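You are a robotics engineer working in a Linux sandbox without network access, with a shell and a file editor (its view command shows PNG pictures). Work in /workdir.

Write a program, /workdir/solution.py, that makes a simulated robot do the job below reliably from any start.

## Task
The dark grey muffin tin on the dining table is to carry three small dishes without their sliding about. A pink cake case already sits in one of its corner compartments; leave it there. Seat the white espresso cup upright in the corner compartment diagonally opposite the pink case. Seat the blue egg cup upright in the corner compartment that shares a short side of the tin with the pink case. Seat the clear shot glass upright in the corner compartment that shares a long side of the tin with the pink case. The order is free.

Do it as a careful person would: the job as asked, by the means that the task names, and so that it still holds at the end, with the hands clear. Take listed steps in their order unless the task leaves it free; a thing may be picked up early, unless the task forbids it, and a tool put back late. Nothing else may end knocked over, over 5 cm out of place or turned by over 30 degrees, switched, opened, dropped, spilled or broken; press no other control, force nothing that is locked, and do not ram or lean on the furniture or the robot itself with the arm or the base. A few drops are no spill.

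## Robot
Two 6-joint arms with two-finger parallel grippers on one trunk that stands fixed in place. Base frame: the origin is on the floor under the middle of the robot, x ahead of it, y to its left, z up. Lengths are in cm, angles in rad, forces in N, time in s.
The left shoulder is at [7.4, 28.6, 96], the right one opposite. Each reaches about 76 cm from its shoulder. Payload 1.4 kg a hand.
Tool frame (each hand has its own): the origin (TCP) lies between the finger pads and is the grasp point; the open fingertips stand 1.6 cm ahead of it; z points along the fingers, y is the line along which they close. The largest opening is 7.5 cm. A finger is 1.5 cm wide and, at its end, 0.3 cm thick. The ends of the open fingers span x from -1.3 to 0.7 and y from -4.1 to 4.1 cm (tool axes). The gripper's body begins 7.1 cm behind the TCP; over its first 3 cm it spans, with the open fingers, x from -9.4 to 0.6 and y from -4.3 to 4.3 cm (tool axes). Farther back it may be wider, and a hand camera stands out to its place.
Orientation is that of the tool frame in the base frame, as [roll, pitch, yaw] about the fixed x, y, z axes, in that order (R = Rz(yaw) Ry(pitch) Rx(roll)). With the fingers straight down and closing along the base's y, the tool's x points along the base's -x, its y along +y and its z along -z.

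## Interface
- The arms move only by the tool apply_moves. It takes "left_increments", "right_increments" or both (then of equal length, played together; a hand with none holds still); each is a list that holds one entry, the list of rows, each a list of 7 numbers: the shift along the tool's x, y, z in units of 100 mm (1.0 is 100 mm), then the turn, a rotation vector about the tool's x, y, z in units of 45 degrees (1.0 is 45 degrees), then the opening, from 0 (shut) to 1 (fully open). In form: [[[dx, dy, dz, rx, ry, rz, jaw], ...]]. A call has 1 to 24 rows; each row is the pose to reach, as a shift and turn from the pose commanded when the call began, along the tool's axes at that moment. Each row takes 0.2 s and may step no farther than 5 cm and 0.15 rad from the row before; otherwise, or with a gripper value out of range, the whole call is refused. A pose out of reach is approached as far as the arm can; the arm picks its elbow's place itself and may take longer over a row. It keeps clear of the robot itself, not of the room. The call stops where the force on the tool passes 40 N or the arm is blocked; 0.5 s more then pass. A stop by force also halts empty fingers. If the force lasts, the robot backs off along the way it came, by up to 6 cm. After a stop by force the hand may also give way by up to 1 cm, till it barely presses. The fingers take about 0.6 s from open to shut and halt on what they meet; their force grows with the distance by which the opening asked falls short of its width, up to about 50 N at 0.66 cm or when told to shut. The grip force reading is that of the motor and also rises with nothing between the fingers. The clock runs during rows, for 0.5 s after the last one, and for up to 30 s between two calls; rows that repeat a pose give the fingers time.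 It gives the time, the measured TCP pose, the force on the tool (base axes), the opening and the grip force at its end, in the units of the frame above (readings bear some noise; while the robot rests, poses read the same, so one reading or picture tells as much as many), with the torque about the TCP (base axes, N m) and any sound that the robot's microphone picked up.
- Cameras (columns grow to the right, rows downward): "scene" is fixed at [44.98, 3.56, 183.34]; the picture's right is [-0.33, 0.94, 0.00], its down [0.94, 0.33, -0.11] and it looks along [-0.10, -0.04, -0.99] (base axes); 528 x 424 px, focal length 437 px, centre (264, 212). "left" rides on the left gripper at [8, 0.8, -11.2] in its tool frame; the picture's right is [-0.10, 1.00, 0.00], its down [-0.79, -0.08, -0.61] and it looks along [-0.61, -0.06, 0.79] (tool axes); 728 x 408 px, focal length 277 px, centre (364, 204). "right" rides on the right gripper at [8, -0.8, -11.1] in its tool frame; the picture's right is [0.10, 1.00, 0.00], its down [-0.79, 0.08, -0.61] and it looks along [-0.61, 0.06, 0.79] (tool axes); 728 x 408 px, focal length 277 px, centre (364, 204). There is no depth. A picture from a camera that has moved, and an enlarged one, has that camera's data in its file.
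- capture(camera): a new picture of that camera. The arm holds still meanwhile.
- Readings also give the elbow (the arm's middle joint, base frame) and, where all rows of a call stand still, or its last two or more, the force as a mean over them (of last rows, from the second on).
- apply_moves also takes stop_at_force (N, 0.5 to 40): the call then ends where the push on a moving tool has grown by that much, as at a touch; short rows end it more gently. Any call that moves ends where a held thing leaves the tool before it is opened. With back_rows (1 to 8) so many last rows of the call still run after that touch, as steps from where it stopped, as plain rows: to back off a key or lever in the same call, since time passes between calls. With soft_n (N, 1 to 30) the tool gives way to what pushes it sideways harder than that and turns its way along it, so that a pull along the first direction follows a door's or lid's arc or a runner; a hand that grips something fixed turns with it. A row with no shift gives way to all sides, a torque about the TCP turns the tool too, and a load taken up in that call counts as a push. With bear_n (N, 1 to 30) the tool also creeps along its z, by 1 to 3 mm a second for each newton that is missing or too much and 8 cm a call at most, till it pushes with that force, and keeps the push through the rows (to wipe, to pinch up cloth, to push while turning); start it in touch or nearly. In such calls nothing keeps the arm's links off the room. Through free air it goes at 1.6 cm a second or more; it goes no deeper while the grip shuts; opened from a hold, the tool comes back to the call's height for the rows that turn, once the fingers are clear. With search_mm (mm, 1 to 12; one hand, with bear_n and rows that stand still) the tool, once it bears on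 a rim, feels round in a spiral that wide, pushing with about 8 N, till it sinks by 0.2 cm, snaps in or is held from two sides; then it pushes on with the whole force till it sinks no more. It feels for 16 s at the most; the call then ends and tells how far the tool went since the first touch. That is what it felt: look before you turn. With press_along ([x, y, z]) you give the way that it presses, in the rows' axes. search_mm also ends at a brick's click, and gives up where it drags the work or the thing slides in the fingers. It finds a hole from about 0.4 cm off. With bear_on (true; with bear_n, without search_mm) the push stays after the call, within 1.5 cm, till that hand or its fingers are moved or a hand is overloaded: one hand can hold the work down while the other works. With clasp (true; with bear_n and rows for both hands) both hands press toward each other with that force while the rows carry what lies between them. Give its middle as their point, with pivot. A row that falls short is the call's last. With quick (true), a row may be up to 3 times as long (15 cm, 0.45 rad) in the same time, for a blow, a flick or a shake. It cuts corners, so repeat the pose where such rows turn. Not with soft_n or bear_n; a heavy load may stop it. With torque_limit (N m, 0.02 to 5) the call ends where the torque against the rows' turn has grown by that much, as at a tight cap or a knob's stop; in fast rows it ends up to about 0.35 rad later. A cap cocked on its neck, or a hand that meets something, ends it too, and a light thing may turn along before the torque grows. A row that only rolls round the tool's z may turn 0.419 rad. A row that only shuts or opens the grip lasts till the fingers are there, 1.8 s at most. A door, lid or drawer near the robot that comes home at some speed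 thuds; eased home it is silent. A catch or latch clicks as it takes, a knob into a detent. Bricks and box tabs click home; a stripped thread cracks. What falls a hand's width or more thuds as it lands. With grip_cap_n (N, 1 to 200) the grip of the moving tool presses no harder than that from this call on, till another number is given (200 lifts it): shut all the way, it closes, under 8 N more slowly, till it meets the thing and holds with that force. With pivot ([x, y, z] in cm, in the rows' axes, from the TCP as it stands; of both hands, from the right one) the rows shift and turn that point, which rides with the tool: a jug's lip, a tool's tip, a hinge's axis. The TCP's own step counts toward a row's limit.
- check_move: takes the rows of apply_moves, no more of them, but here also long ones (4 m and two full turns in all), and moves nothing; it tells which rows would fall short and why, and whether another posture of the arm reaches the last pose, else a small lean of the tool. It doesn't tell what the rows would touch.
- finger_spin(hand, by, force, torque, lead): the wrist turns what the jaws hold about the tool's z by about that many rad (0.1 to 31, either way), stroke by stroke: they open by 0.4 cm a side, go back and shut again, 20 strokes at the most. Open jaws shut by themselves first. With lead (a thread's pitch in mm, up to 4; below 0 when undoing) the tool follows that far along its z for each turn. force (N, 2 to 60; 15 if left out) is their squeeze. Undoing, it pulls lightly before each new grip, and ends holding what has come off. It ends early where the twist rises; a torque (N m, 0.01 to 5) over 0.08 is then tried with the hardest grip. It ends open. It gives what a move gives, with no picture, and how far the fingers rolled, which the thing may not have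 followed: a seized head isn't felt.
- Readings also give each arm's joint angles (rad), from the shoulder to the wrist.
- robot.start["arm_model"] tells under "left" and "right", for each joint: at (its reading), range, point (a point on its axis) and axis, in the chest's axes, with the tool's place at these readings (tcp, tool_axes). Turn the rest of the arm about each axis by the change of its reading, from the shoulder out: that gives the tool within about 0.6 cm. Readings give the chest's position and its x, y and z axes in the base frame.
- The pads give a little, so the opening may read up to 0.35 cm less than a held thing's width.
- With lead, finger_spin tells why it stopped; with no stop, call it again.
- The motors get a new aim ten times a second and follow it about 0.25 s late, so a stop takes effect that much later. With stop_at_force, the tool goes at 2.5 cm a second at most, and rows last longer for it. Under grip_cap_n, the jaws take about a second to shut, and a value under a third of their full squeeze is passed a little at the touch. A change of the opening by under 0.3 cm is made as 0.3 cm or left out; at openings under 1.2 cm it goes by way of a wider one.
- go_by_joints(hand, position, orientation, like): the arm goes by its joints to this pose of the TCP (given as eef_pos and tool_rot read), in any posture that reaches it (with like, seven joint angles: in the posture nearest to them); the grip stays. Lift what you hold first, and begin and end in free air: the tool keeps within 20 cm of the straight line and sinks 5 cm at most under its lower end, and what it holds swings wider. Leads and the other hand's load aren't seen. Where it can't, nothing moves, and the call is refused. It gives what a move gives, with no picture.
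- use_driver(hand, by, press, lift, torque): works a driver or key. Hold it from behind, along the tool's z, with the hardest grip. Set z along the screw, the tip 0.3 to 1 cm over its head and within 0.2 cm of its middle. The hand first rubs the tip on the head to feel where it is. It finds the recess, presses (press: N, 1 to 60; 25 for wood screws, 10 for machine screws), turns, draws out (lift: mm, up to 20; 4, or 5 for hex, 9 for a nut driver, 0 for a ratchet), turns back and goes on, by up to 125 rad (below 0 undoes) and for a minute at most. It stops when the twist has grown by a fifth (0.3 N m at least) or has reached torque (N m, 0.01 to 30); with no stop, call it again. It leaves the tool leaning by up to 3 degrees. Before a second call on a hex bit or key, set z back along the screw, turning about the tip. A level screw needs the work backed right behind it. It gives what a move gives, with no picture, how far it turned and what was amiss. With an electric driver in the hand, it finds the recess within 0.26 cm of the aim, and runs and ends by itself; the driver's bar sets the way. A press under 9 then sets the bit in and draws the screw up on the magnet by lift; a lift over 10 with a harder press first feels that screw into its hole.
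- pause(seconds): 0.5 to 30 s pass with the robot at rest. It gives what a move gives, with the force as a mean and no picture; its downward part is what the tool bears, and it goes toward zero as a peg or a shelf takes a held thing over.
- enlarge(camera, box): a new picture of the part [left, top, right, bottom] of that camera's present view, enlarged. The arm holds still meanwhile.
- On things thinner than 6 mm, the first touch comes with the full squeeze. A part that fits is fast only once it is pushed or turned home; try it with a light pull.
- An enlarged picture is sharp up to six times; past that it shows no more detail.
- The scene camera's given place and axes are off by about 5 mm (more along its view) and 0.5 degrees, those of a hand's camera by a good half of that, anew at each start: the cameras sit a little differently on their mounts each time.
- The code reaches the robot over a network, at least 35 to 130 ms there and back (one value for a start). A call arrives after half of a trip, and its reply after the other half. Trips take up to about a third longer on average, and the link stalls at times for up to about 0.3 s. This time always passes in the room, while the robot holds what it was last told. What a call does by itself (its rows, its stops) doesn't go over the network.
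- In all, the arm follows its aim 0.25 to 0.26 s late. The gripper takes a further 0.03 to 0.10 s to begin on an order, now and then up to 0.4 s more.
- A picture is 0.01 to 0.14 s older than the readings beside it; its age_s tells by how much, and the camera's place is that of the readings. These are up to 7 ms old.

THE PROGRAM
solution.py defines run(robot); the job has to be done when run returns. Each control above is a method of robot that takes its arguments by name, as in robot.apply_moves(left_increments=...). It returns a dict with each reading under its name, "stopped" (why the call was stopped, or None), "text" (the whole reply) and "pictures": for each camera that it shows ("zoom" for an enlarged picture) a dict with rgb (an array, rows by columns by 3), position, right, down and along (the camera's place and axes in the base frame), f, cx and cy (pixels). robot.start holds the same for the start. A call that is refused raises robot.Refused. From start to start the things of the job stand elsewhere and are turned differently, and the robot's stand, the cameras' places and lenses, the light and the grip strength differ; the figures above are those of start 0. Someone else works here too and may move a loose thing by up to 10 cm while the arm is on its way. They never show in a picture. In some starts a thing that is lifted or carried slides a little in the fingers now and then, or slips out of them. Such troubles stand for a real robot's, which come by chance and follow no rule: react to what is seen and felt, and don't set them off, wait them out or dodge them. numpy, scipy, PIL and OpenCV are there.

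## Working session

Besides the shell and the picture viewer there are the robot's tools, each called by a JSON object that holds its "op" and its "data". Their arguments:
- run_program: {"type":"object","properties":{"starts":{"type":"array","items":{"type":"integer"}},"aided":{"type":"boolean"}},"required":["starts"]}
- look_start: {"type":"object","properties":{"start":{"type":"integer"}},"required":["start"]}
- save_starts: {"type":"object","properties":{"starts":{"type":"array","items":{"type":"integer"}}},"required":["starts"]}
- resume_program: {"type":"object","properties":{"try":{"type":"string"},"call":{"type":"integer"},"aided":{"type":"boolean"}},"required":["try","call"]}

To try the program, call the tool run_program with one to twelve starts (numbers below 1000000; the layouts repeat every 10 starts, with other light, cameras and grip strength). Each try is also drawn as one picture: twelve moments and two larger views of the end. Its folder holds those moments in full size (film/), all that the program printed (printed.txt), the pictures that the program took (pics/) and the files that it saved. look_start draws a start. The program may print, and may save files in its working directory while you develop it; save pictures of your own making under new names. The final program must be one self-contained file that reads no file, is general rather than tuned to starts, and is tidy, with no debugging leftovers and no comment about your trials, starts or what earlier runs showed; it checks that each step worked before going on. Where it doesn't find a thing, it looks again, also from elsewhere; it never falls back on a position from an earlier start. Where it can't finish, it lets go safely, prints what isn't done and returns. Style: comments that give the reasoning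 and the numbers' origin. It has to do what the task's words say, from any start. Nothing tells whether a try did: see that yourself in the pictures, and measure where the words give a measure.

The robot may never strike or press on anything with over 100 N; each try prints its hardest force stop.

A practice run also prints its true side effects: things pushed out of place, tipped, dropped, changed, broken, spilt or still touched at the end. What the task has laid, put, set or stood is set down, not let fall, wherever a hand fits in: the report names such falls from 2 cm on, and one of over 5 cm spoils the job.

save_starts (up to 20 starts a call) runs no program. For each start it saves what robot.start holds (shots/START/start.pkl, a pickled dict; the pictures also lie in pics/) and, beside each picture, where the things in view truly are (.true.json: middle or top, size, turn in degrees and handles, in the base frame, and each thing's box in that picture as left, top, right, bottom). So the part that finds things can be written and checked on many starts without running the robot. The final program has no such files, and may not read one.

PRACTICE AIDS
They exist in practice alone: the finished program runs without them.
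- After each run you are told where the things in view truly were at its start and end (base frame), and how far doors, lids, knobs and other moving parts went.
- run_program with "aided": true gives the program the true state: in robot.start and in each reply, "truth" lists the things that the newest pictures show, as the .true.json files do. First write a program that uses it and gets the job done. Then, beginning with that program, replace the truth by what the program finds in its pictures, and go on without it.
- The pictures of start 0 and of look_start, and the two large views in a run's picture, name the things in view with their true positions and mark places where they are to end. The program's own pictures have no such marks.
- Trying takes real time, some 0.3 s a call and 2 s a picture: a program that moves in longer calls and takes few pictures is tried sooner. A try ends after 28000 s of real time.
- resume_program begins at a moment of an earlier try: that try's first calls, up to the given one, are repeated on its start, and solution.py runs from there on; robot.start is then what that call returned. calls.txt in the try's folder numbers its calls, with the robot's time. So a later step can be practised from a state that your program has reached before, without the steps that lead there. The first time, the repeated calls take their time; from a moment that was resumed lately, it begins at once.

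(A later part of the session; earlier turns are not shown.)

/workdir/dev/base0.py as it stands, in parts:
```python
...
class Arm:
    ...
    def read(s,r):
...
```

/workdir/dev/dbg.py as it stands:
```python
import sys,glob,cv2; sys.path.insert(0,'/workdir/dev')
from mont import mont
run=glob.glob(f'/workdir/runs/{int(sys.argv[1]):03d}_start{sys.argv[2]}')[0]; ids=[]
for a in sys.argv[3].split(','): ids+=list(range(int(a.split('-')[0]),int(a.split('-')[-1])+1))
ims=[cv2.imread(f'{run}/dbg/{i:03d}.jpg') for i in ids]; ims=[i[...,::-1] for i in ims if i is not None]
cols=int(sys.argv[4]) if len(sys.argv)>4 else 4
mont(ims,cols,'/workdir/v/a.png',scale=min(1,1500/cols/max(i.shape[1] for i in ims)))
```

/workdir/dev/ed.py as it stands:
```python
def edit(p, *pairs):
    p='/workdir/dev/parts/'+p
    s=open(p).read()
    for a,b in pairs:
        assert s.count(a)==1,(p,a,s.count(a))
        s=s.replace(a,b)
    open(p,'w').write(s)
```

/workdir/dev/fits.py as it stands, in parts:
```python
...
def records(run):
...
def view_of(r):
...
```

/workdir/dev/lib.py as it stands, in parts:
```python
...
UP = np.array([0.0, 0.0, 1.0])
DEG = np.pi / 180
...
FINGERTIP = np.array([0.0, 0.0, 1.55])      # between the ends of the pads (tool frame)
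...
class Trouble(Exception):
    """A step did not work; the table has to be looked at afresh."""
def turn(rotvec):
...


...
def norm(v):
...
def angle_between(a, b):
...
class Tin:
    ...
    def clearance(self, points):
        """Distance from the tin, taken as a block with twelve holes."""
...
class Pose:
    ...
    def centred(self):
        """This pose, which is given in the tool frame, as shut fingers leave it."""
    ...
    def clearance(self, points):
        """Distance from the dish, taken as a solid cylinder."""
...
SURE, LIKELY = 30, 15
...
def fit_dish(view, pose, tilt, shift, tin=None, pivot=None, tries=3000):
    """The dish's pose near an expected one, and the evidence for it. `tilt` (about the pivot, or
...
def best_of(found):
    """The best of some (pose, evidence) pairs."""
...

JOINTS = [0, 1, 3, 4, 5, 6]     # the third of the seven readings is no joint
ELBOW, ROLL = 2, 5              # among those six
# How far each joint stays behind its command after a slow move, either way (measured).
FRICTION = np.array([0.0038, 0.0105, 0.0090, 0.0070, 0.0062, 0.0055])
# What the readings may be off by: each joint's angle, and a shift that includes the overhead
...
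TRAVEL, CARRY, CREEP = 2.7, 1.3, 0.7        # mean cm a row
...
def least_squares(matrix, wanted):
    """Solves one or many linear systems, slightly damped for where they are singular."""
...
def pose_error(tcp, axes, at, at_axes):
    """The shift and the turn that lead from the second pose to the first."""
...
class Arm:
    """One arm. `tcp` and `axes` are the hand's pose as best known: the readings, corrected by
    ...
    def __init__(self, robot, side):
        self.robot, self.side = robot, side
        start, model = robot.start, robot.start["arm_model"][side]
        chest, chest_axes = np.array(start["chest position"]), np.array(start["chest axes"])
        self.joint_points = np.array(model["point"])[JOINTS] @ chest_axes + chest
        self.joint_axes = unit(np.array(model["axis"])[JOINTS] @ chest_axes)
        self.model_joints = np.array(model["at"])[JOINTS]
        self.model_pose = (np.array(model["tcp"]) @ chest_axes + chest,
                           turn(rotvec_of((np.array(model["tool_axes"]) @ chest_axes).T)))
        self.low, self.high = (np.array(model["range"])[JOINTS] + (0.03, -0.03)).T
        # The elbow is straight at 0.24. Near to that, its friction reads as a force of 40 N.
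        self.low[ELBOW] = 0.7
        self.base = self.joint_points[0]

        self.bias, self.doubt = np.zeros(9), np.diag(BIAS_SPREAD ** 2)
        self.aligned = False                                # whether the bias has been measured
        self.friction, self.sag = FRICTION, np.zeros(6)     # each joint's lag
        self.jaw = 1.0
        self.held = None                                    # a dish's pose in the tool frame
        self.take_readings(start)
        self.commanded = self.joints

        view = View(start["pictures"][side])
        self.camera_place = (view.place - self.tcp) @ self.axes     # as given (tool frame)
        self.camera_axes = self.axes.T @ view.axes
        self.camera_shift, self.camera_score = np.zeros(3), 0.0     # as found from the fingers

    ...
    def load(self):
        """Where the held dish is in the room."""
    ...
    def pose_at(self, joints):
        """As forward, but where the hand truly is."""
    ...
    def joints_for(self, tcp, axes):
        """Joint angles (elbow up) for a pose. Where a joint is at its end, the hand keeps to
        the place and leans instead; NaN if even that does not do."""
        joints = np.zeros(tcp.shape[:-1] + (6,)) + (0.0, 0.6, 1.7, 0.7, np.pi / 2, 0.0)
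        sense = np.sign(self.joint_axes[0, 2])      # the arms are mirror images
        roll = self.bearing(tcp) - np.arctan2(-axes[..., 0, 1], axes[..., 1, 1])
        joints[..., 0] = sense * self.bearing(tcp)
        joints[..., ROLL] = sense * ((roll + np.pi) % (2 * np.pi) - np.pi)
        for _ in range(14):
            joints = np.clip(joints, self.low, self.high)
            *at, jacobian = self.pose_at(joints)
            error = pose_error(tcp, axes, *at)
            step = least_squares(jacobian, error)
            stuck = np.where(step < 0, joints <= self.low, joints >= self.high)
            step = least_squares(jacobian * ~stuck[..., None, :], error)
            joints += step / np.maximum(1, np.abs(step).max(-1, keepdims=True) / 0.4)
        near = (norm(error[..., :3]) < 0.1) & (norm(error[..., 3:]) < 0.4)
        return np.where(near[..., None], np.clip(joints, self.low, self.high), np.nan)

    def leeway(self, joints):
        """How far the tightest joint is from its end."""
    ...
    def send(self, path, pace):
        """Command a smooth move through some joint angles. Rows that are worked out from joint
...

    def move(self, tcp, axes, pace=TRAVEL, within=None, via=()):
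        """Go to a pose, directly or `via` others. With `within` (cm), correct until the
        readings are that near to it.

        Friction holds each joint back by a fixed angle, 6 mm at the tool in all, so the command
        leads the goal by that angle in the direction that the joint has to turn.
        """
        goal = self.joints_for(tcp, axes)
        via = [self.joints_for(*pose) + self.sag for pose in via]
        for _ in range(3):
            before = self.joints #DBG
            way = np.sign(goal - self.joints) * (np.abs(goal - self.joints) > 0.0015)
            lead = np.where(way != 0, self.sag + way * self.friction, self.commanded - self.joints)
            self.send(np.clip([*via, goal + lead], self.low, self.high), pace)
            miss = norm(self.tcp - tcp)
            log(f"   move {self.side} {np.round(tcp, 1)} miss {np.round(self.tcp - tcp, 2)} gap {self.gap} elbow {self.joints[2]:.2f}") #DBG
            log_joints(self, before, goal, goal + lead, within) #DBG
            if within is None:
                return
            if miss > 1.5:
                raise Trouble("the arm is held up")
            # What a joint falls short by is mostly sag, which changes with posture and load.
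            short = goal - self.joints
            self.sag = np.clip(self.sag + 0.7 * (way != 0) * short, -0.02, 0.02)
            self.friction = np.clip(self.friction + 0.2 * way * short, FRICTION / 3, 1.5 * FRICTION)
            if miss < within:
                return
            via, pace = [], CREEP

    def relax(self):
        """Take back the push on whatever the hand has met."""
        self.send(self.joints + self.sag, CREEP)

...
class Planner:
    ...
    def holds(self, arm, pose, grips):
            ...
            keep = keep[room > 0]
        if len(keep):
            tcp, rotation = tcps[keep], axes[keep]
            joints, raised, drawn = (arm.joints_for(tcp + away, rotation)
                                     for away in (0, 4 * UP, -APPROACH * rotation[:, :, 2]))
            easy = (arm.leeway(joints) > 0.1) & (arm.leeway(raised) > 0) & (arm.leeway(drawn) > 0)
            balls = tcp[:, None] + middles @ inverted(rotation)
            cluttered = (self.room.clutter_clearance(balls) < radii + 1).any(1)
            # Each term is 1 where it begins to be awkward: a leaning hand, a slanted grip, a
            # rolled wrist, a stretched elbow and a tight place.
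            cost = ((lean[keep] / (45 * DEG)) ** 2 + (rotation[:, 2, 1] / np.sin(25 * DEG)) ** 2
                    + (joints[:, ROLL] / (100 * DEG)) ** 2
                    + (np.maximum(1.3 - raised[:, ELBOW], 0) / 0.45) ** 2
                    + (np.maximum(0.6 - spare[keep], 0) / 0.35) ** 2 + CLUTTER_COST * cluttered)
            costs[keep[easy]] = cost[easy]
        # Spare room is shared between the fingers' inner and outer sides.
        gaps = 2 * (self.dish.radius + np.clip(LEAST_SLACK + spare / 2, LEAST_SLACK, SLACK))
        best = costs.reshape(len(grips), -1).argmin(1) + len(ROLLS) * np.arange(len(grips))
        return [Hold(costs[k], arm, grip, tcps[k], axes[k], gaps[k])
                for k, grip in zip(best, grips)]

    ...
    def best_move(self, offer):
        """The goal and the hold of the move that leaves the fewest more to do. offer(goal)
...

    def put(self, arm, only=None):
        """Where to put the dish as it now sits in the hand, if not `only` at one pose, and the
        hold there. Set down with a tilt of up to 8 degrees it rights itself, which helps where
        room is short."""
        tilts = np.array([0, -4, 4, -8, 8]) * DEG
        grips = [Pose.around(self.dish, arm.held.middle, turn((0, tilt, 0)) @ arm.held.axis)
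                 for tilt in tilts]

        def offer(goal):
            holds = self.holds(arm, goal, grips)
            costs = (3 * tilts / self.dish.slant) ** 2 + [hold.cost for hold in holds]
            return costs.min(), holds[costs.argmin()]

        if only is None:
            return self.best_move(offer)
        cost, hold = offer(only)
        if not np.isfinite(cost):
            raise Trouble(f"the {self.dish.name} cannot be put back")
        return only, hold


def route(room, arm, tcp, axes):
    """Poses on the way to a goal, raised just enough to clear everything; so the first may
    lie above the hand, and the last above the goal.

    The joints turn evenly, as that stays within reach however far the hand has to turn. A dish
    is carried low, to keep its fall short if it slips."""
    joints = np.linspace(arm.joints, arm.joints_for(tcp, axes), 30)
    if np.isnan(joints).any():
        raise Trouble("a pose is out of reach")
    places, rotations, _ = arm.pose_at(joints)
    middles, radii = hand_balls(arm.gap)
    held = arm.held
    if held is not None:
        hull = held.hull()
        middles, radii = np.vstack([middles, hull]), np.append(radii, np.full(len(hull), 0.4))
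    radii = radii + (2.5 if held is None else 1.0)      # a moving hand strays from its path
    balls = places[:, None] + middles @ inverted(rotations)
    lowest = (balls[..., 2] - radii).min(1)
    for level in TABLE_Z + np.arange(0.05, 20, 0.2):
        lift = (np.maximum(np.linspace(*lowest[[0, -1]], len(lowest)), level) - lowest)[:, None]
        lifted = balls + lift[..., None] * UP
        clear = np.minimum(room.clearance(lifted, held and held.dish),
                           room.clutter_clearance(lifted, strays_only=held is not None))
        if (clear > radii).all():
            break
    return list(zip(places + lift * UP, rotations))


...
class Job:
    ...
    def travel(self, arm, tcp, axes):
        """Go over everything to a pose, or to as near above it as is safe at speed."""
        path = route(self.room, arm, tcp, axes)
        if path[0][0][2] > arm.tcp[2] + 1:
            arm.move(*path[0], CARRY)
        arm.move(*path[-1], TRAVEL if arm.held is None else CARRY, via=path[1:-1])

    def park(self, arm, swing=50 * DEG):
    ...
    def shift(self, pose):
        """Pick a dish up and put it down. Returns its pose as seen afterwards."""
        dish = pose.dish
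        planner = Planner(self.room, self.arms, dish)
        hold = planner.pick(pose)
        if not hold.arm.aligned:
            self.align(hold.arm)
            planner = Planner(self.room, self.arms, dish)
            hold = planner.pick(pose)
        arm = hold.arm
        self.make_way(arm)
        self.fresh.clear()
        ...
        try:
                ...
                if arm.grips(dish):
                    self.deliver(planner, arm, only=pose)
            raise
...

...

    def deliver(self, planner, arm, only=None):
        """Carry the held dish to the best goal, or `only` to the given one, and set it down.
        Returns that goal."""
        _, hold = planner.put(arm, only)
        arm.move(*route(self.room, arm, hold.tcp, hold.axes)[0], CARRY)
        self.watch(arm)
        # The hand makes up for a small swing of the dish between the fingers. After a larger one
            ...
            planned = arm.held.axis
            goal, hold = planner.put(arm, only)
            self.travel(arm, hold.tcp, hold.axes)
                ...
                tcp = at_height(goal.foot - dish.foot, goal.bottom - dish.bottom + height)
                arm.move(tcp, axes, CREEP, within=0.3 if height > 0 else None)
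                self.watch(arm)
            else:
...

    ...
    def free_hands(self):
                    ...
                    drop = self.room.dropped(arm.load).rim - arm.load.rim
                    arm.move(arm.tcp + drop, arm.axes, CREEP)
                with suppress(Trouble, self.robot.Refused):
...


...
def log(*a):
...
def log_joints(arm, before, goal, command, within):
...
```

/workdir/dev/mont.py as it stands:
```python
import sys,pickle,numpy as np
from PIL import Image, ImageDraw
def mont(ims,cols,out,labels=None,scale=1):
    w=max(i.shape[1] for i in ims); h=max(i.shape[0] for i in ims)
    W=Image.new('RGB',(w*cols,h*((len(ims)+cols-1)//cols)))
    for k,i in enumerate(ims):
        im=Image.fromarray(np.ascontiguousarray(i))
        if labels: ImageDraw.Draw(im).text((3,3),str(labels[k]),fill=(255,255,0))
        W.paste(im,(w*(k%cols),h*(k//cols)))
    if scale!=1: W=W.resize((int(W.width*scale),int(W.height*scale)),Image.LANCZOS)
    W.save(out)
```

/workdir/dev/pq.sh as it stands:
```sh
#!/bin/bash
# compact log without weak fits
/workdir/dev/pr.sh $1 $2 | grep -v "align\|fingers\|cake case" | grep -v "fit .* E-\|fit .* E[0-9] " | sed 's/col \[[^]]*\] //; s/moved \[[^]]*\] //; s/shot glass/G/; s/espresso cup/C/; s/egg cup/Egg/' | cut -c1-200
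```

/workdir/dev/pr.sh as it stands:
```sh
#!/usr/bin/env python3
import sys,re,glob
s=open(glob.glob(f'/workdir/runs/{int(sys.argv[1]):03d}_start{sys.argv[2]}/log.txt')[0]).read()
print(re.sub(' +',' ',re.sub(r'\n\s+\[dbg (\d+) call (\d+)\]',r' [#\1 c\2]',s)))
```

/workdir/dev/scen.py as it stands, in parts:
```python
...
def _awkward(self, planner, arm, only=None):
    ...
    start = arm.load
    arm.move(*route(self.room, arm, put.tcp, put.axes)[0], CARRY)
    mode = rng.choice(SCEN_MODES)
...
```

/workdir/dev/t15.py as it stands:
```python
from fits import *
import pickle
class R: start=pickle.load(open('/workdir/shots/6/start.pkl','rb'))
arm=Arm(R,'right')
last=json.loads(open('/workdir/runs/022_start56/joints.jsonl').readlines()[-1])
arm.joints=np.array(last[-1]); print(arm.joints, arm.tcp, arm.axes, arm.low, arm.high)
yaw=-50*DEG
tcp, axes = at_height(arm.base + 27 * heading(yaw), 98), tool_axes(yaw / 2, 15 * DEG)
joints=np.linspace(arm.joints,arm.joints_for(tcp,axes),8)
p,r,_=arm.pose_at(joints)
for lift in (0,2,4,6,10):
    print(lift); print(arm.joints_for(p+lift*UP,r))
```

```bash
cd /workdir && dev/pq.sh 22 53 | grep -n "" | sed -n '1,400p' | grep -i "PLAN\|TROUBLE\|ADVANCE\|SCEN\|grip error\|TRUTH G\|fit G" | cut -c1-190 | sed -n 1,140p
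```

```text
3: TRUTH G [36.9, -27.9, 78.8] tilt 0 c0
12: fit G E45 0.71 at [ 37.73 -27.22 78.75] tilt 2 hd 65 [#2 c5]
16:ADVANCE Egg
20: PLAN stage 0 cost 1.8 goal [57.9 7.8 78.8] tilt 0 left grip [-0.2 0. -0. ] pitch 35 z [ 0.57 -0. -0.82] y [0. 1. 0.] gap 6.0
23: grip error [ 0.13 0.28 -6.28]
26: grip error [ 0.19 -0.09 -2.9 ]
29: grip error [ 0.03 -0.04 -0.01]
32: PLAN stage 0 cost 0.9 goal [57.9 7.8 78.8] tilt 0 left grip [-0.3 0. -0. ] pitch 35 z [ 0.5 -0.29 -0.82] y [0.5 0.87 0. ] gap 5.8
35:SCEN table Egg at [45.9 25.4 79.4] tilt 35 way -114
43:TROUBLE SCEN let go
48: fit G E46 0.70 at [ 37.72 -27.26 78.82] tilt 0 hd -150 [#15 c35]
54:ADVANCE Egg
58: PLAN stage 1 cost 9.9 goal [45.5 23.2 78.4] tilt 0 left grip [0.4 0. 0.4] pitch -45 z [ 0.26 0.59 -0.77] y [-0.92 0.4 0. ] gap 5.9
61: grip error [ 0.28 0.27 -5.67]
64: grip error [ 0.26 0.09 -3.2 ]
67: grip error [-0.06 -0.07 0.13]
70: PLAN stage 1 cost 3.5 goal [45.5 23.2 78.4] tilt 0 left grip [0.4 0. 0.3] pitch -45 z [-0. -0.71 -0.71] y [-1. 0. 0.] gap 5.8
76: PLAN stage 1 cost 4.3 goal [45.5 23.2 78.4] tilt 0 left grip [ 0.4 -0. 0.3] pitch -46 z [-0. -0.72 -0.69] y [-1. -0. 0.] gap 5.6
104: fit G E45 0.70 at [ 37.71 -27.26 78.81] tilt 0 hd -153 [#35 c75]
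108:ADVANCE Egg
111: PLAN stage 0 cost 1.8 goal [57.9 7.8 78.8] tilt 0 left grip [-0.2 0. -0. ] pitch 35 z [ 0.55 -0.15 -0.82] y [0.26 0.97 0. ] gap 6.0
114: grip error [ 0.18 -0.35 -6.04]
117: grip error [-0.01 -0.09 -3.04]
120: grip error [-0.05 0.07 0.01]
122: PLAN stage 0 cost 0.9 goal [57.9 7.8 78.8] tilt 0 left grip [-0.2 0. -0. ] pitch 35 z [ 0.5 -0.29 -0.82] y [0.5 0.87 0. ] gap 5.8
129: PLAN stage 0 cost 1.0 goal [57.9 7.8 78.8] tilt 0 left grip [-0.2 0. -0.1] pitch 35 z [ 0.5 -0.29 -0.82] y [0.5 0.86 0. ] gap 5.8
164: fit G E46 0.70 at [ 37.71 -27.26 78.81] tilt 0 hd -155 [#63 c116]
167:ADVANCE G
170: fit G E51 0.73 at [ 37.95 -27.27 78.69] tilt 1 hd -137 [#67 c121]
171: PLAN stage 0 cost 0.1 goal [ 41.4 -16.4 79.2] tilt 0 right grip [ 0. 0. -0.7] pitch 0 z [ 0. 0. -1.] y [0. 1. 0.] gap 6.1
173: fit G E44 0.74 at [ 37.68 -27.29 78.94] tilt 1 hd 7 [#69 c125]
174: grip error [-0.3 -0.05 -5.85]
176: fit G E51 0.74 at [ 37.73 -27.24 78.89] tilt 0 hd -4 [#71 c128]
177: grip error [ 0.1 -0.04 -3.1 ]
179: fit G E52 0.76 at [ 37.75 -27.2 78.9 ] tilt 0 hd 4 [#73 c131]
180: grip error [ 0.03 -0.09 0.05]
181: TRUTH G [36.9, -28.0, 78.8] tilt 0 c132
183: PLAN stage 0 cost 0.2 goal [ 41.4 -16.4 79.2] tilt 0 right grip [-0. 0. -0.7] pitch -0 z [-0. -0. -1.] y [-0.26 0.97 0. ] gap 5.8
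184: TRUTH G [36.8, -28.0, 83.4] tilt 0 c133
186:SCEN table G at [ 39.7 -27.4 79.4] tilt 49 way 102
187: TRUTH G [36.8, -27.7, 81.9] tilt 23 c134
188: TRUTH G [38.8, -28.1, 80.3] tilt 48 c135
190: TRUTH G [38.8, -28.1, 79.3] tilt 48 c136
192: TRUTH G [38.1, -26.0, 77.9] tilt 85 c137
193:TROUBLE SCEN let go
194: TRUTH G [38.1, -25.9, 77.9] tilt 85 c138
201: fit G E30 0.66 at [ 39.34 -24.95 79.39] tilt 85 hd 105 [#77 c144]
202: fit G E10 0.44 at [ 39.57 -24.27 80.64] tilt 134 hd -78 [#78 c144]
203: fit G E34 0.73 at [ 39. -25.29 78.13] tilt 87 hd 105 [#79 c144]
204: fit G E18 0.55 at [ 39.27 -25.14 79.14] tilt 106 hd 111 [#80 c144]
207:ADVANCE G
209: fit G E40 0.87 at [ 39.04 -25.3 77.98] tilt 86 hd 105 [#83 c147]
210: fit G E39 0.87 at [ 39.04 -25.31 77.98] tilt 86 hd 105 [#84 c147]
211: fit G E17 0.53 at [ 39.78 -24.99 76.89] tilt 100 hd -68 [#85 c147]
212: fit G E14 0.45 at [ 38.91 -25.52 77.7 ] tilt 84 hd -89 [#86 c147]
213: fit G E13 0.52 at [ 38.94 -25.13 77.59] tilt 100 hd -78 [#87 c147]
214: fit G E38 0.87 at [ 39.02 -25.3 78.01] tilt 85 hd 105 [#88 c147]
215: PLAN stage 1 cost 11.5 goal [ 45.5 -37.4 78.8] tilt 0 right grip [ 1.2 0. -0.4] pitch -45 z [ 0.34 -0.58 -0.74] y [0.94 0.22 0.26] gap 5.6
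217: fit G E34 0.75 at [ 39.02 -25.36 77.96] tilt 84 hd 105 [#90 c151]
218: grip error [ 0.12 -0.13 -5.86]
220: fit G E35 0.75 at [ 38.97 -25.3 78.06] tilt 84 hd 105 [#92 c154]
221: grip error [ 0.01 -0.06 -2.73]
223: fit G E26 0.65 at [ 39.2 -25.84 77.91] tilt 85 hd 104 [#94 c157]
224: fit G E14 0.55 at [ 40.05 -26.7 77.65] tilt 83 hd 124 [#95 c157]
225: fit G E23 0.63 at [ 39.35 -27.67 77.49] tilt 80 hd 93 [#96 c157]
226: fit G E22 0.65 at [ 39.3 -26.6 78.05] tilt 90 hd 102 [#97 c157]
227: fit G E26 0.68 at [ 39.14 -25.87 77.86] tilt 84 hd 103 [#98 c157]
228: fit G E20 0.61 at [ 39.83 -27.58 77.67] tilt 86 hd 107 [#99 c157]
229: fit G E28 0.66 at [ 38.7 -25.89 77.62] tilt 79 hd 94 [#100 c157]
230: grip error [ 0.38 -0.08 -0.55]
232: fit G E23 0.60 at [ 39.39 -26.05 77.75] tilt 85 hd 108 [#101 c160]
233: fit G E26 0.67 at [ 40. -25.81 77.5 ] tilt 82 hd 126 [#102 c160]
234: fit G E28 0.61 at [ 40.05 -25.51 77.69] tilt 85 hd 130 [#103 c160]
235: fit G E18 0.58 at [ 40.32 -27.28 77.32] tilt 78 hd 122 [#104 c160]
236: fit G E25 0.63 at [ 39.63 -27.51 77.75] tilt 90 hd 106 [#105 c160]
237: fit G E25 0.64 at [ 38.78 -25.8 77.78] tilt 82 hd 96 [#106 c160]
238:TROUBLE the G is not as it seemed
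245: fit G E31 0.67 at [ 39.33 -24.97 79.33] tilt 85 hd 105 [#110 c168]
246: fit G E35 0.76 at [ 39.01 -25.29 78.15] tilt 87 hd 105 [#111 c168]
247: fit G E24 0.65 at [ 39.3 -25. 79.27] tilt 112 hd 114 [#112 c168]
250:ADVANCE C
253: PLAN stage 0 cost 0.8 goal [ 58. -16.2 79.9] tilt 0 right grip [-0.4 0. -0.6] pitch 25 z [ 0.42 -0. -0.91] y [0. 1. 0.] gap 7.7
256: grip error [-0.02 -0.03 -5.77]
259: grip error [-0.14 0.04 -3.14]
262: grip error [-0.05 0.07 -0.14]
264: PLAN stage 0 cost 0.5 goal [ 58. -16.2 79.9] tilt 0 right grip [-0.4 0. -0.5] pitch 25 z [ 0.41 0.11 -0.91] y [-0.26 0.97 0. ] gap 7.7
267:SCEN table C at [ 52.4 -29.4 79.6] tilt 35 way 109
275:TROUBLE SCEN let go
281: fit G E33 0.69 at [ 39. -25.28 78.12] tilt 87 hd 105 [#124 c196]
286:ADVANCE C
292: PLAN stage 0 cost 8.9 goal [ 58. -16.2 79.9] tilt 0 right grip [0.3 0. 0. ] pitch -45 z [ 0.35 -0.57 -0.74] y [0.94 0.24 0.26] gap 7.5
295: grip error [-0.38 0.09 -6.32]
298: grip error [ 0.43 -0.18 -3.13]
302: grip error [-0.06 -0.14 0.13]
305: PLAN stage 0 cost 3.2 goal [ 58. -16.2 79.9] tilt 0 right grip [ 0.3 0. -0.1] pitch -45 z [ 0.18 0.68 -0.71] y [ 0.97 -0.26 0. ] gap 7.2
308:TROUBLE stopped in row 7 (right hand): the held thing left the tool; the commanded pose is now the measured one
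313: fit G E34 0.70 at [ 39.02 -25.29 78.12] tilt 87 hd 105 [#140 c221]
321:ADVANCE G
323: fit G E36 0.83 at [ 38.97 -25.38 77.97] tilt 86 hd 104 [#147 c225]
324: fit G E12 0.41 at [ 39.03 -25.53 77.42] tilt 85 hd -88 [#148 c225]
325: fit G E37 0.85 at [ 38.97 -25.38 77.98] tilt 86 hd 104 [#149 c225]
326: fit G E12 0.50 at [ 39.57 -25.14 76.66] tilt 103 hd -73 [#150 c225]
327: fit G E37 0.80 at [ 38.96 -25.37 77.99] tilt 87 hd 104 [#151 c225]
328: fit G E17 0.48 at [ 37.85 -24.76 78.12] tilt 57 hd 4 [#152 c225]
329: fit G E31 0.86 at [ 38.96 -25.36 78. ] tilt 84 hd 105 [#153 c225]
330: PLAN stage 1 cost 11.2 goal [ 45.2 -38. 78.8] tilt 0 right grip [ 1.2 0. -0.4] pitch -45 z [ 0.34 -0.58 -0.74] y [0.94 0.22 0.26] gap 5.7
332: fit G E39 0.76 at [ 39.02 -25.45 77.95] tilt 84 hd 105 [#155 c229]
333: grip error [ 0.36 -0.01 -5.87]
335: fit G E30 0.72 at [ 39. -25.45 78.01] tilt 84 hd 105 [#157 c232]
336: grip error [ 0.14 -0.05 -2.95]
338: fit G E13 0.53 at [ 39.37 -26.84 78.11] tilt 89 hd 104 [#159 c235]
339: fit G E25 0.60 at [ 39.28 -27.52 77.7 ] tilt 84 hd 92 [#160 c235]
340: fit G E16 0.57 at [ 39.93 -27.2 77.84] tilt 87 hd 115 [#161 c235]
341: fit G E26 0.58 at [ 39.85 -25.04 77.83] tilt 84 hd 127 [#162 c235]
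342: fit G E18 0.61 at [ 39.12 -26.76 77.87] tilt 87 hd 98 [#163 c235]
343: fit G E25 0.58 at [ 38.62 -25.73 77.75] tilt 81 hd 93 [#164 c235]
344: fit G E17 0.54 at [ 40.2 -27.59 77.44] tilt 82 hd 119 [#165 c235]
345:TROUBLE the G is not as it seemed
352: fit G E30 0.66 at [ 39.32 -24.95 79.35] tilt 85 hd 105 [#169 c243]
353: fit G E32 0.73 at [ 38.98 -25.29 78.08] tilt 87 hd 106 [#170 c243]
354: fit G E19 0.54 at [ 39.24 -25.09 79.03] tilt 97 hd 108 [#171 c243]
357:ADVANCE G
359: fit G E38 0.84 at [ 38.99 -25.37 78.02] tilt 86 hd 105 [#174 c246]
360: fit G E37 0.84 at [ 38.99 -25.38 78.01] tilt 86 hd 105 [#175 c246]
361: fit G E12 0.41 at [ 38.67 -25.66 78.06] tilt 87 hd -86 [#176 c246]
362: fit G E29 0.78 at [ 38.93 -25.33 78.12] tilt 82 hd 106 [#177 c246]
363: fit G E14 0.49 at [ 39.55 -25.14 76.62] tilt 104 hd -75 [#178 c246]
364: fit G E10 0.44 at [ 39.42 -25.24 77.4 ] tilt 141 hd -45 [#179 c246]
365: PLAN stage 1 cost 11.2 goal [ 45.2 -38. 78.8] tilt 0 right grip [ 1.2 0. -0.4] pitch -45 z [ 0.34 -0.58 -0.74] y [0.94 0.22 0.26] gap 5.7
367: fit G E33 0.72 at [ 38.97 -25.21 78.05] tilt 84 hd 105 [#181 c250]
368: grip error [ 0.07 -0.06 -5.79]
370: fit G E34 0.77 at [ 38.94 -25.31 78.06] tilt 84 hd 105 [#183 c253]
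371: grip error [ 0.13 -0.01 -3.05]
373: fit G E21 0.64 at [ 39.04 -25.65 77.85] tilt 83 hd 103 [#185 c256]
374: fit G E28 0.66 at [ 38.74 -25.83 77.72] tilt 80 hd 96 [#186 c256]
375: fit G E24 0.61 at [ 39.83 -25.68 77.9 ] tilt 89 hd 124 [#187 c256]
376: fit G E20 0.59 at [ 39.12 -26.88 77.72] tilt 84 hd 97 [#188 c256]
377: fit G E20 0.63 at [ 40.46 -26.89 77.64] tilt 86 hd 128 [#189 c256]
378: fit G E19 0.59 at [ 40.63 -27.37 77.65] tilt 86 hd 127 [#190 c256]
379: fit G E20 0.57 at [ 39.42 -26.55 78.07] tilt 90 hd 109 [#191 c256]
```

```bash
cd /workdir && python3 dev/dbg.py 22 53 90,92,94,99,101,103,155,157,159 3
```

```text
(no output)
```

View /workdir/v/a.png

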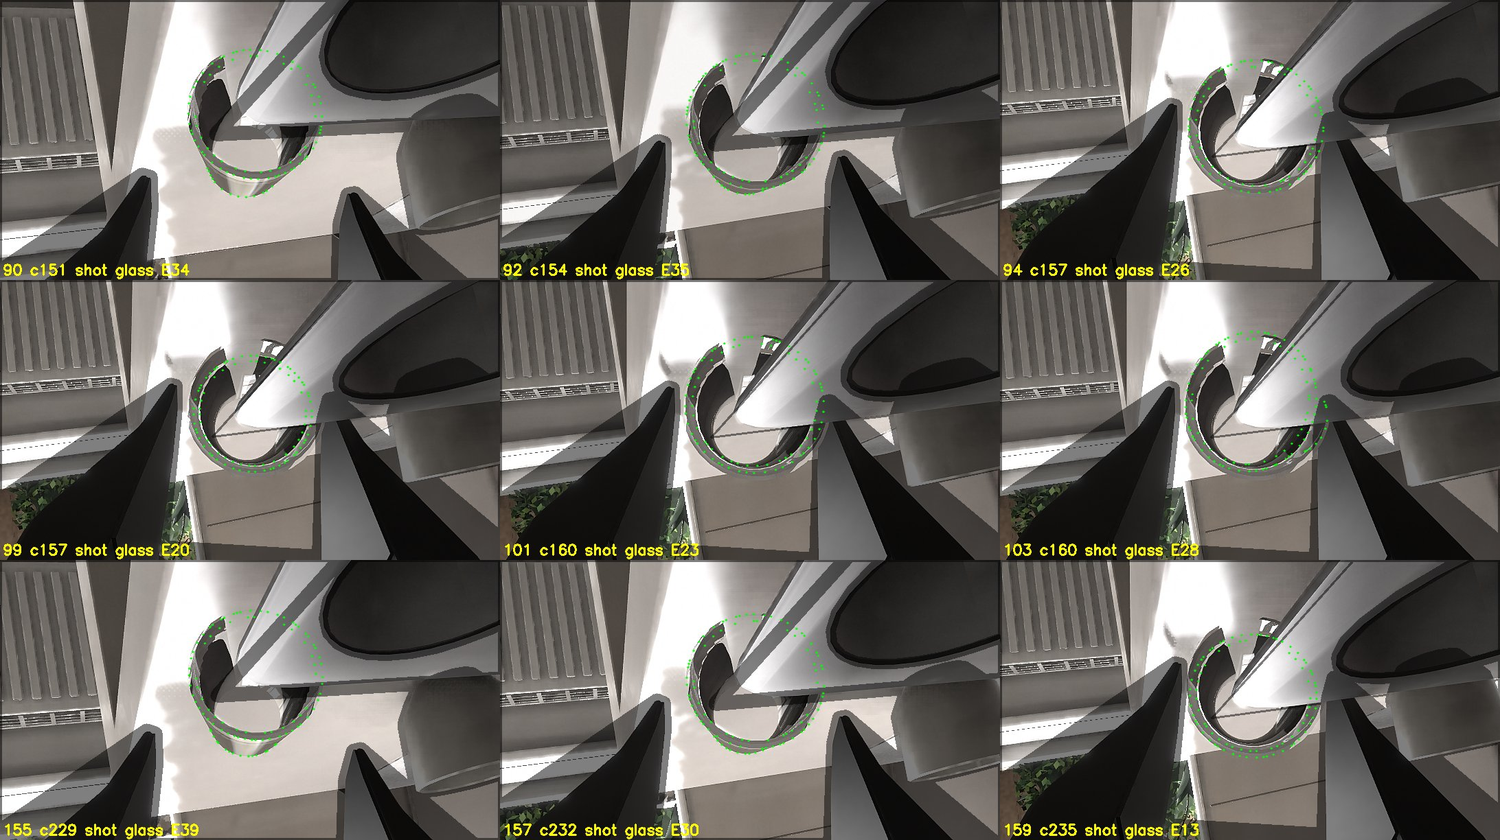

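```bash
cd /workdir/dev && cp lib.py lib_v3.py && cat > /tmp/e1.py <<'EOF'
import sys; sys.path.insert(0,'/workdir/dev')
from ed import edit
s=open('/workdir/dev/parts/40_arm.py').read()
a=s.index("    def move(self, tcp, axes"); b=s.index("    def relax(self)")
old_move=s[a:b]
edit('40_arm.py',
("[0.0038, 0.0105, 0.0090, 0.0070, 0.0062, 0.0055]","[0.0038, 0.0130, 0.0065, 0.0050, 0.0052, 0.0048]"),
("""        # The elbow is straight at 0.24. Near to that, its friction reads as a force of 40 N.
        self.low[ELBOW] = 0.7
""","""        # The elbow is straight at 0.24. Near to that, its friction reads as a force of 40 N.
        # Folded beyond 2.9, the arm no longer follows its rows.
        self.low[ELBOW], self.high[ELBOW] = 0.7, 2.9
"""),
("""            joints = np.clip(joints, self.low, self.high)
            *at, jacobian = self.pose_at(joints)
            error = pose_error(tcp, axes, *at)
            step = least_squares(jacobian, error)
            stuck = np.where(step < 0, joints <= self.low, joints >= self.high)
            step = least_squares(jacobian * ~stuck[..., None, :], error)
""","""            *at, jacobian = self.pose_at(joints)
            error = pose_error(tcp, axes, *at)
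            # A joint that is beyond its end is drawn back by a stiff spring.
            back = np.clip(joints, self.low, self.high) - joints
            springs = 300 * np.eye(6) * (back != 0)[..., None]
            step = least_squares(np.concatenate([jacobian, springs], -2),
                                 np.concatenate([error, 300 * back], -1))
"""),
("""        near = (norm(error[..., :3]) < 0.1) & (norm(error[..., 3:]) < 0.4)
        return np.where(near[..., None], np.clip(joints, self.low, self.high), np.nan)
""","""        joints = np.clip(joints, self.low, self.high)
        error = pose_error(tcp, axes, *self.pose_at(joints)[:2])
        near = (norm(error[..., :3]) < 0.1) & (norm(error[..., 3:]) < 0.4)
        return np.where(near[..., None], joints, np.nan)
"""),
(old_move,'''    def lead(self, path):
        """Commands for going through some joint angles, and the way that each joint last turns.

        Friction holds each joint back by a fixed angle, 6 mm at the tool in all, so the command
        leads by that angle in the direction that the joint has to turn.
        """
        at, way, commands = self.joints, np.zeros(6), []
        for joints in path:
            turns = np.abs(joints - at) > 0.0015
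            at, way = np.where(turns, joints, at), np.where(turns, np.sign(joints - at), way)
            commands.append(joints + np.where(way != 0, self.sag + way * self.friction,
                                              self.commanded - self.joints))
        return np.clip(commands, self.low, self.high), way

    def go(self, path, pace):
        """Go through some joint angles in free air, and learn from how far each falls short.
        Friction differs from start to start, and sag with posture and load."""
        commands, way = self.lead(path)
        before = self.joints #DBG
        self.send(commands, pace)
        log(f"   move {self.side} {np.round(self.pose_at(path[-1])[0], 1)} miss {np.round(self.tcp - self.pose_at(path[-1])[0], 2)} gap {self.gap} elbow {self.joints[2]:.2f}") #DBG
        log_joints(self, before, path[-1], commands[-1], pace) #DBG
        short = np.clip(path[-1] - self.joints, -0.02, 0.02)
        self.sag = np.clip(self.sag + 0.45 * (way != 0) * short, -0.02, 0.02)
        self.friction = np.clip(self.friction + 0.25 * way * short, FRICTION / 3, 1.6 * FRICTION)

    def move(self, tcp, axes, pace=TRAVEL, within=np.inf):
        """Go to a pose, and correct twice at most until the readings are `within` (cm) of it."""
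        for speed in (pace, CREEP, CREEP):
            self.go([self.joints_for(tcp, axes)], speed)
            if norm(self.tcp - tcp) < within:
                return
            if norm(self.tcp - tcp) > 1.5:
                raise Trouble("the arm is held up")

    def touch(self, tcp, axes):
        """Creep toward a pose that lies a little beyond what the hand's load will meet."""
        self.send(self.lead([self.joints_for(tcp, axes)])[0], CREEP)
        log(f"   touch {self.side} {np.round(tcp, 1)} miss {np.round(self.tcp - tcp, 2)} gap {self.gap} elbow {self.joints[2]:.2f}") #DBG

'''))
edit('45_plan.py',
("""            # Each term is 1 where it begins to be awkward: a leaning hand, a slanted grip, a
            # rolled wrist, a stretched elbow and a tight place.""",
"""            # Each term is 1 where it begins to be awkward: a leaning hand, a slanted grip, a
            # rolled wrist, a stretched or a folded elbow and a tight place."""),
("""                    + (np.maximum(1.3 - raised[:, ELBOW], 0) / 0.45) ** 2
""","""                    + (np.maximum(1.3 - raised[:, ELBOW], 0) / 0.45) ** 2
                    + (np.maximum(drawn[:, ELBOW] - 2.4, 0) / 0.25) ** 2
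"""),
('''    def put(self, arm, only=None):
        """Where to put the dish as it now sits in the hand, if not `only` at one pose, and the
        hold there. Set down with a tilt of up to 8 degrees it rights itself, which helps where
        room is short."""
''','''    def put(self, arm, goal=None):
        """Where to put the dish as it now sits in the hand, and the hold there; a given goal is
        kept if it can be. Set down with a tilt of up to 8 degrees the dish rights itself, which
        helps where room is short."""
'''),
('''        def offer(goal):
            holds = self.holds(arm, goal, grips)''','''        def offer(pose):
            holds = self.holds(arm, pose, grips)'''),
('''        if only is None:
            return self.best_move(offer)
        cost, hold = offer(only)
        if not np.isfinite(cost):
            raise Trouble(f"the {self.dish.name} cannot be put back")
        return only, hold
''','''        cost, hold = (np.inf, None) if goal is None else offer(goal)
        return (goal, hold) if np.isfinite(cost) else self.best_move(offer)
'''),
('''    """Poses on the way to a goal, raised just enough to clear everything; so the first may
    lie above the hand, and the last above the goal.
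''','''    """Joint angles on the way to a goal, raised just enough to clear everything; so the way
    may begin above the hand, and end above the goal.
'''),
("    places, rotations, _ = arm.pose_at(joints)\n","    places, rotations, jacobians = arm.pose_at(joints)\n"),
("""    radii = radii + (2.5 if held is None else 1.0)      # a moving hand strays from its path
""","""    # A moving hand strays from its path, and the more so the more it tips on the way.
    radii = radii + (2.5 if held is None else 1.0 + 1.2 * angle_between(*rotations[[0, -1], 2]))
"""),
("""    return list(zip(places + lift * UP, rotations))
""","""    raised = arm.joints_for(places + lift * UP, rotations)
    # Where the arm is too far stretched to raise the hand straight up, its shoulder alone does.
    joints[:, SHOULDER] += lift[:, 0] / jacobians[:, 2, SHOULDER]
    return np.where(np.isnan(raised), joints, raised)
"""))
edit('40_arm.py',("ELBOW, ROLL = 2, 5              # among those six","SHOULDER, ELBOW, ROLL = 1, 2, 5     # among those six"),
("JOINTS = [0, 1, 3, 4, 5, 6]     # the third","JOINTS = [0, 1, 3, 4, 5, 6]         # the third"))
edit('50_job.py',
("""        if path[0][0][2] > arm.tcp[2] + 1:
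            arm.move(*path[0], CARRY)
        arm.move(*path[-1], TRAVEL if arm.held is None else CARRY, via=path[1:-1])
""","""        if norm(arm.pose_at(path[0])[0] - arm.tcp) > 1:
            arm.go(path[:1], CARRY)
        arm.go(path[1:], TRAVEL if arm.held is None else CARRY)
"""),
("self.deliver(planner, arm, only=pose)","self.deliver(planner, arm, pose)"),
('''    def deliver(self, planner, arm, only=None):
        """Carry the held dish to the best goal, or `only` to the given one, and set it down.
        Returns that goal."""
        _, hold = planner.put(arm, only)
        arm.move(*route(self.room, arm, hold.tcp, hold.axes)[0], CARRY)
''','''    def deliver(self, planner, arm, goal=None):
        """Carry the held dish to a goal, or else to the best one, and set it down.
        Returns the goal that it was set down at."""
        _, hold = planner.put(arm, goal)
        arm.go(route(self.room, arm, hold.tcp, hold.axes)[:1], CARRY)
'''),
("goal, hold = planner.put(arm, only)","goal, hold = planner.put(arm, goal)"),
("""                arm.move(tcp, axes, CREEP, within=0.3 if height > 0 else None)
""","""                if height > 0:
                    arm.move(tcp, axes, CREEP, within=0.3)
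                else:
                    arm.touch(tcp, axes)
"""),
("arm.move(arm.tcp + drop, arm.axes, CREEP)","arm.touch(arm.tcp + drop, arm.axes)"))
s=open('/workdir/dev/scen.py').read()
s=s.replace("arm.move(*route(self.room, arm, put.tcp, put.axes)[0], CARRY)","arm.go(route(self.room, arm, put.tcp, put.axes)[:1], CARRY)")
open('/workdir/dev/scen.py','w').write(s)
EOF
python3 /tmp/e1.py && ./build.sh && python3 t15.py | tail -30
cat > t17.py <<'EOF'
import sys,pickle,time; sys.path.insert(0,'/workdir/dev')
import numpy as np, lib, lib_v3
class R: start=pickle.load(open('/workdir/shots/6/start.pkl','rb'))
for side in ('left','right'):
    new,old=lib.Arm(R,side),lib_v3.Arm(R,side)
    rng=np.random.default_rng(0)
    q=rng.uniform(np.maximum(new.low,[-1.5,-.5,0,-2,0.3,-3]),np.minimum(new.high,[1.5,1.8,3,2,2.8,3]),(30000,6))
    p,r,_=new.pose_at(q)
    ok=(p[:,2]>77)&(p[:,2]<100)&(p[:,0]>25)&(r[:,2,2]<-0.4)
    q,p,r=q[ok],p[ok],r[ok]
    for lift in (0,3,8):
        for a in (old,new):
            t=time.time(); j=a.joints_for(p+lift*lib.UP,r); t=time.time()-t
            print(side,lift,a.__module__,len(q),'nan',np.isnan(j[:,0]).sum(),'same',(np.abs(j-q).max(1)<0.01).sum(),'atlimit',(a.leeway(j)<1e-6).sum(),round(t,2))
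EOF
python3 t17.py
```

```text
1808 solution.py
 [-0.67  0.26  1.46  1.26  1.4  -0.2 ]
 [-0.77  0.09  1.63  1.22  1.43 -0.31]
 [-0.87 -0.07  1.8   1.17  1.46 -0.42]]
4
[[-0.16  0.99  0.7   1.41  1.25  0.38]
 [-0.26  0.92  0.7   1.49  1.28  0.26]
 [-0.36  0.77  0.84  1.48  1.31  0.14]
 [-0.46  0.6   1.02  1.43  1.34  0.03]
 [-0.56  0.43  1.2   1.38  1.37 -0.09]
 [-0.67  0.27  1.37  1.34  1.4  -0.2 ]
 [-0.77  0.1   1.54  1.3   1.43 -0.31]
 [-0.87 -0.06  1.71  1.25  1.46 -0.42]]
6
[[-0.16  0.95  0.7   1.42  1.24  0.4 ]
 [-0.26  0.87  0.7   1.49  1.27  0.27]
 [-0.36  0.75  0.8   1.51  1.31  0.15]
 [-0.46  0.61  0.92  1.51  1.34  0.03]
 [-0.56  0.46  1.08  1.48  1.37 -0.09]
 [-0.67  0.29  1.26  1.43  1.4  -0.2 ]
 [-0.77  0.12  1.44  1.38  1.43 -0.31]
 [-0.87 -0.05  1.62  1.33  1.46 -0.42]]
10
[[-0.16  0.86  0.7   1.43  1.23  0.43]
 [-0.27  0.78  0.7   1.49  1.26  0.3 ]
 [-0.37  0.66  0.78  1.51  1.3   0.17]
 [  nan   nan   nan   nan   nan   nan]
 [-0.57  0.4   1.    1.51  1.37 -0.07]
 [-0.67  0.26  1.13  1.51  1.4  -0.19]
 [-0.77  0.13  1.26  1.51  1.43 -0.31]
 [-0.87  0.    1.4   1.5   1.46 -0.42]]
left 0 lib_v3 2469 nan 1 same 2468 atlimit 0 0.19
left 0 lib 2469 nan 1 same 2468 atlimit 0 0.18
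left 3 lib_v3 2469 nan 4 same 0 atlimit 155 0.19
left 3 lib 2469 nan 1 same 0 atlimit 161 0.18
left 8 lib_v3 2469 nan 27 same 0 atlimit 453 0.2
left 8 lib 2469 nan 5 same 0 atlimit 476 0.19
right 0 lib_v3 2466 nan 1 same 2465 atlimit 0 0.2
right 0 lib 2466 nan 1 same 2465 atlimit 0 0.2
right 3 lib_v3 2466 nan 4 same 0 atlimit 154 0.2
right 3 lib 2466 nan 1 same 0 atlimit 160 0.19
right 8 lib_v3 2466 nan 27 same 0 atlimit 452 0.19
right 8 lib 2466 nan 5 same 0 atlimit 475 0.19
```

```bash
cd /workdir/dev && cat > t18.py <<'EOF'
from fits import *
from multiprocessing import Pool
def likeliest(expected, fits):
    def merit(fit):
        pose, evidence = fit
        moved = 12 * norm(pose.middle - expected.middle) + 0.8 * angle_between(pose.axis, expected.axis) / DEG
        return evidence - min(moved, 12)
    return max(fits, key=merit)
def work(run):
    out=[]; held=None; last=None; seq=[]
    R=[r for r in records(run) if r['kind']=='held']
    for i in range(0,len(R),2):
        a,b=R[i],R[i+1]
        old=[(a['pose'],LIKELY)]+[(x['found'],w*x['evidence']) for x,w in ((a,1.15),(b,1)) if x['found'].clearance(FINGERTIP-0.2*UP)<0]
        old=best_of(old)[0]
        if last is None or norm(last.centred().rim-a['pose'].rim)>0.02 or last.dish is not a['pose'].dish: held=a['pose']; out.append('--')
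        last=old
        v=view_of(a); fits=[(held,LIKELY)]; E=[]
        for swing,slide in ((0.3,0.02),(3,0.2),(14,0.6)):
            s,e=fit_dish(v,held.centred(),np.array([min(1,swing),swing,min(1,swing)])*DEG,(slide,0.04,slide),pivot=np.zeros(3),tries=6000)
            E.append(round(e))
            if s.clearance(FINGERTIP-0.2*UP)<0: fits.append((s,e))
        new=likeliest(held,fits)[0]
        d=norm(new.foot-old.foot); da=angle_between(new.axis,old.axis)/DEG
        out.append(f"{run} c{a['call']} {new.dish.name[:4]} E{E} step {norm(new.foot-held.foot):.2f} {angle_between(new.axis,held.axis)/DEG:.0f} diff {d:.2f} {da:.0f}"+(' <<<' if d>0.35 or da>4 else ''))
        held=new
    return out
if __name__=='__main__':
    runs=[os.path.basename(d) for d in sorted(glob.glob('/workdir/runs/02[12]_*')) if os.path.isdir(d)]
    with Pool(2) as p, open('/tmp/t18.txt','w') as f:
        for o in p.imap(work,runs): print('\n'.join(o),file=f,flush=True)
EOF
OMP_NUM_THREADS=1 OPENBLAS_NUM_THREADS=1 timeout 570 python3 t18.py; wc -l /tmp/t18.txt; grep -B1 '<<<' /tmp/t18.txt | head -120
```

```text
369 /tmp/t18.txt
021_start2 c178 espr E[55, 55, 55] step 0.01 0 diff 0.00 0
021_start2 c181 espr E[45, 32, 31] step 0.01 0 diff 0.49 1 <<<
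--
021_start53 c134 espr E[56, 56, 56] step 0.01 0 diff 0.00 0
021_start53 c137 espr E[46, 31, 30] step 0.02 0 diff 0.47 1 <<<
--
021_start56 c117 espr E[54, 54, 54] step 0.01 0 diff 0.01 0
021_start56 c120 espr E[40, 31, 31] step 0.00 0 diff 0.51 1 <<<
--
021_start59 c124 espr E[58, 57, 57] step 0.01 0 diff 0.01 0
021_start59 c127 espr E[45, 32, -7] step 0.01 0 diff 0.43 1 <<<
--
022_start53 c57 egg  E[39, 28, 25] step 0.01 0 diff 0.17 2
022_start53 c61 egg  E[39, 25, 30] step 0.01 0 diff 0.85 1 <<<
022_start53 c64 egg  E[38, 28, 25] step 0.00 0 diff 0.88 1 <<<
--
022_start53 c296 espr E[51, 51, 51] step 0.01 0 diff 0.00 0
022_start53 c299 espr E[49, 31, 29] step 0.01 0 diff 0.52 1 <<<
--
022_start53 c331 shot E[3, 25, 26] step 0.61 1 diff 0.00 0
022_start53 c337 shot E[11, 17, 25] step 0.29 1 diff 1.21 13 <<<
022_start53 c343 shot E[10, 18, 17] step 0.00 0 diff 1.38 14 <<<
022_start53 c346 shot E[10, 21, 20] step 0.00 0 diff 0.51 0 <<<
022_start53 c351 shot E[8, 22, 16] step 0.38 0 diff 0.32 3
022_start53 c354 shot E[24, 24, 28] step 0.00 0 diff 0.51 5 <<<
022_start53 c357 shot E[25, 25, 24] step 0.01 0 diff 0.58 6 <<<
--
022_start54 c142 shot E[24, 21, 24] step 0.01 1 diff 0.34 2
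022_start54 c145 shot E[23, 22, 18] step 0.00 0 diff 0.61 3 <<<
022_start54 c148 shot E[11, 11, 14] step 0.00 0 diff 0.61 3 <<<
022_start54 c151 shot E[8, 7, 14] step 0.00 0 diff 0.61 3 <<<
--
022_start58 c105 shot E[9, 15, 15] step 0.00 0 diff 0.30 4
022_start58 c108 shot E[9, 14, 15] step 0.00 0 diff 0.32 4 <<<
--
022_start58 c139 shot E[27, 33, 31] step 0.18 2 diff 0.00 0
022_start58 c144 shot E[15, 22, 23] step 0.00 0 diff 0.61 2 <<<
022_start58 c147 shot E[13, 19, 21] step 0.00 0 diff 0.45 9 <<<
022_start58 c150 shot E[8, 14, 5] step 0.00 0 diff 2.05 3 <<<
022_start58 c154 shot E[14, 22, 22] step 0.00 0 diff 0.64 0 <<<
022_start58 c158 shot E[15, 18, 17] step 0.00 0 diff 0.45 8 <<<
022_start58 c161 shot E[11, 15, 14] step 0.00 0 diff 1.14 3 <<<
022_start58 c164 shot E[8, 20, 17] step 0.00 0 diff 0.58 8 <<<
022_start58 c169 shot E[-1, 7, 16] step 0.00 0 diff 3.63 9 <<<
022_start58 c173 shot E[9, 24, 20] step 0.30 5 diff 3.33 5 <<<
022_start58 c176 shot E[18, 21, 22] step 0.02 1 diff 3.33 5 <<<
022_start58 c181 shot E[8, 24, 26] step 0.27 6 diff 2.95 2 <<<
022_start58 c186 shot E[5, 30, 30] step 0.50 3 diff 3.01 3 <<<
022_start58 c191 shot E[22, 35, 30] step 0.02 3 diff 3.11 1 <<<
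022_start58 c194 shot E[27, 32, 29] step 0.13 0 diff 2.97 2 <<<
--
022_start58 c350 shot E[22, 24, 25] step 0.02 0 diff 0.11 1
022_start58 c353 shot E[10, 14, 10] step 0.00 0 diff 1.06 7 <<<
022_start58 c357 shot E[22, 24, 24] step 0.03 0 diff 0.58 1 <<<
022_start58 c360 shot E[13, 14, 14] step 0.00 0 diff 1.00 3 <<<
022_start58 c363 shot E[22, 21, 17] step 0.03 0 diff 0.62 0 <<<
022_start58 c366 shot E[9, 3, 16] step 0.00 0 diff 0.63 0 <<<
022_start58 c369 shot E[5, 3, 18] step 0.00 0 diff 4.97 33 <<<
022_start58 c373 shot E[16, 15, 16] step 0.02 0 diff 4.98 33 <<<
022_start58 c378 shot E[18, 17, 15] step 0.01 0 diff 4.98 33 <<<
```

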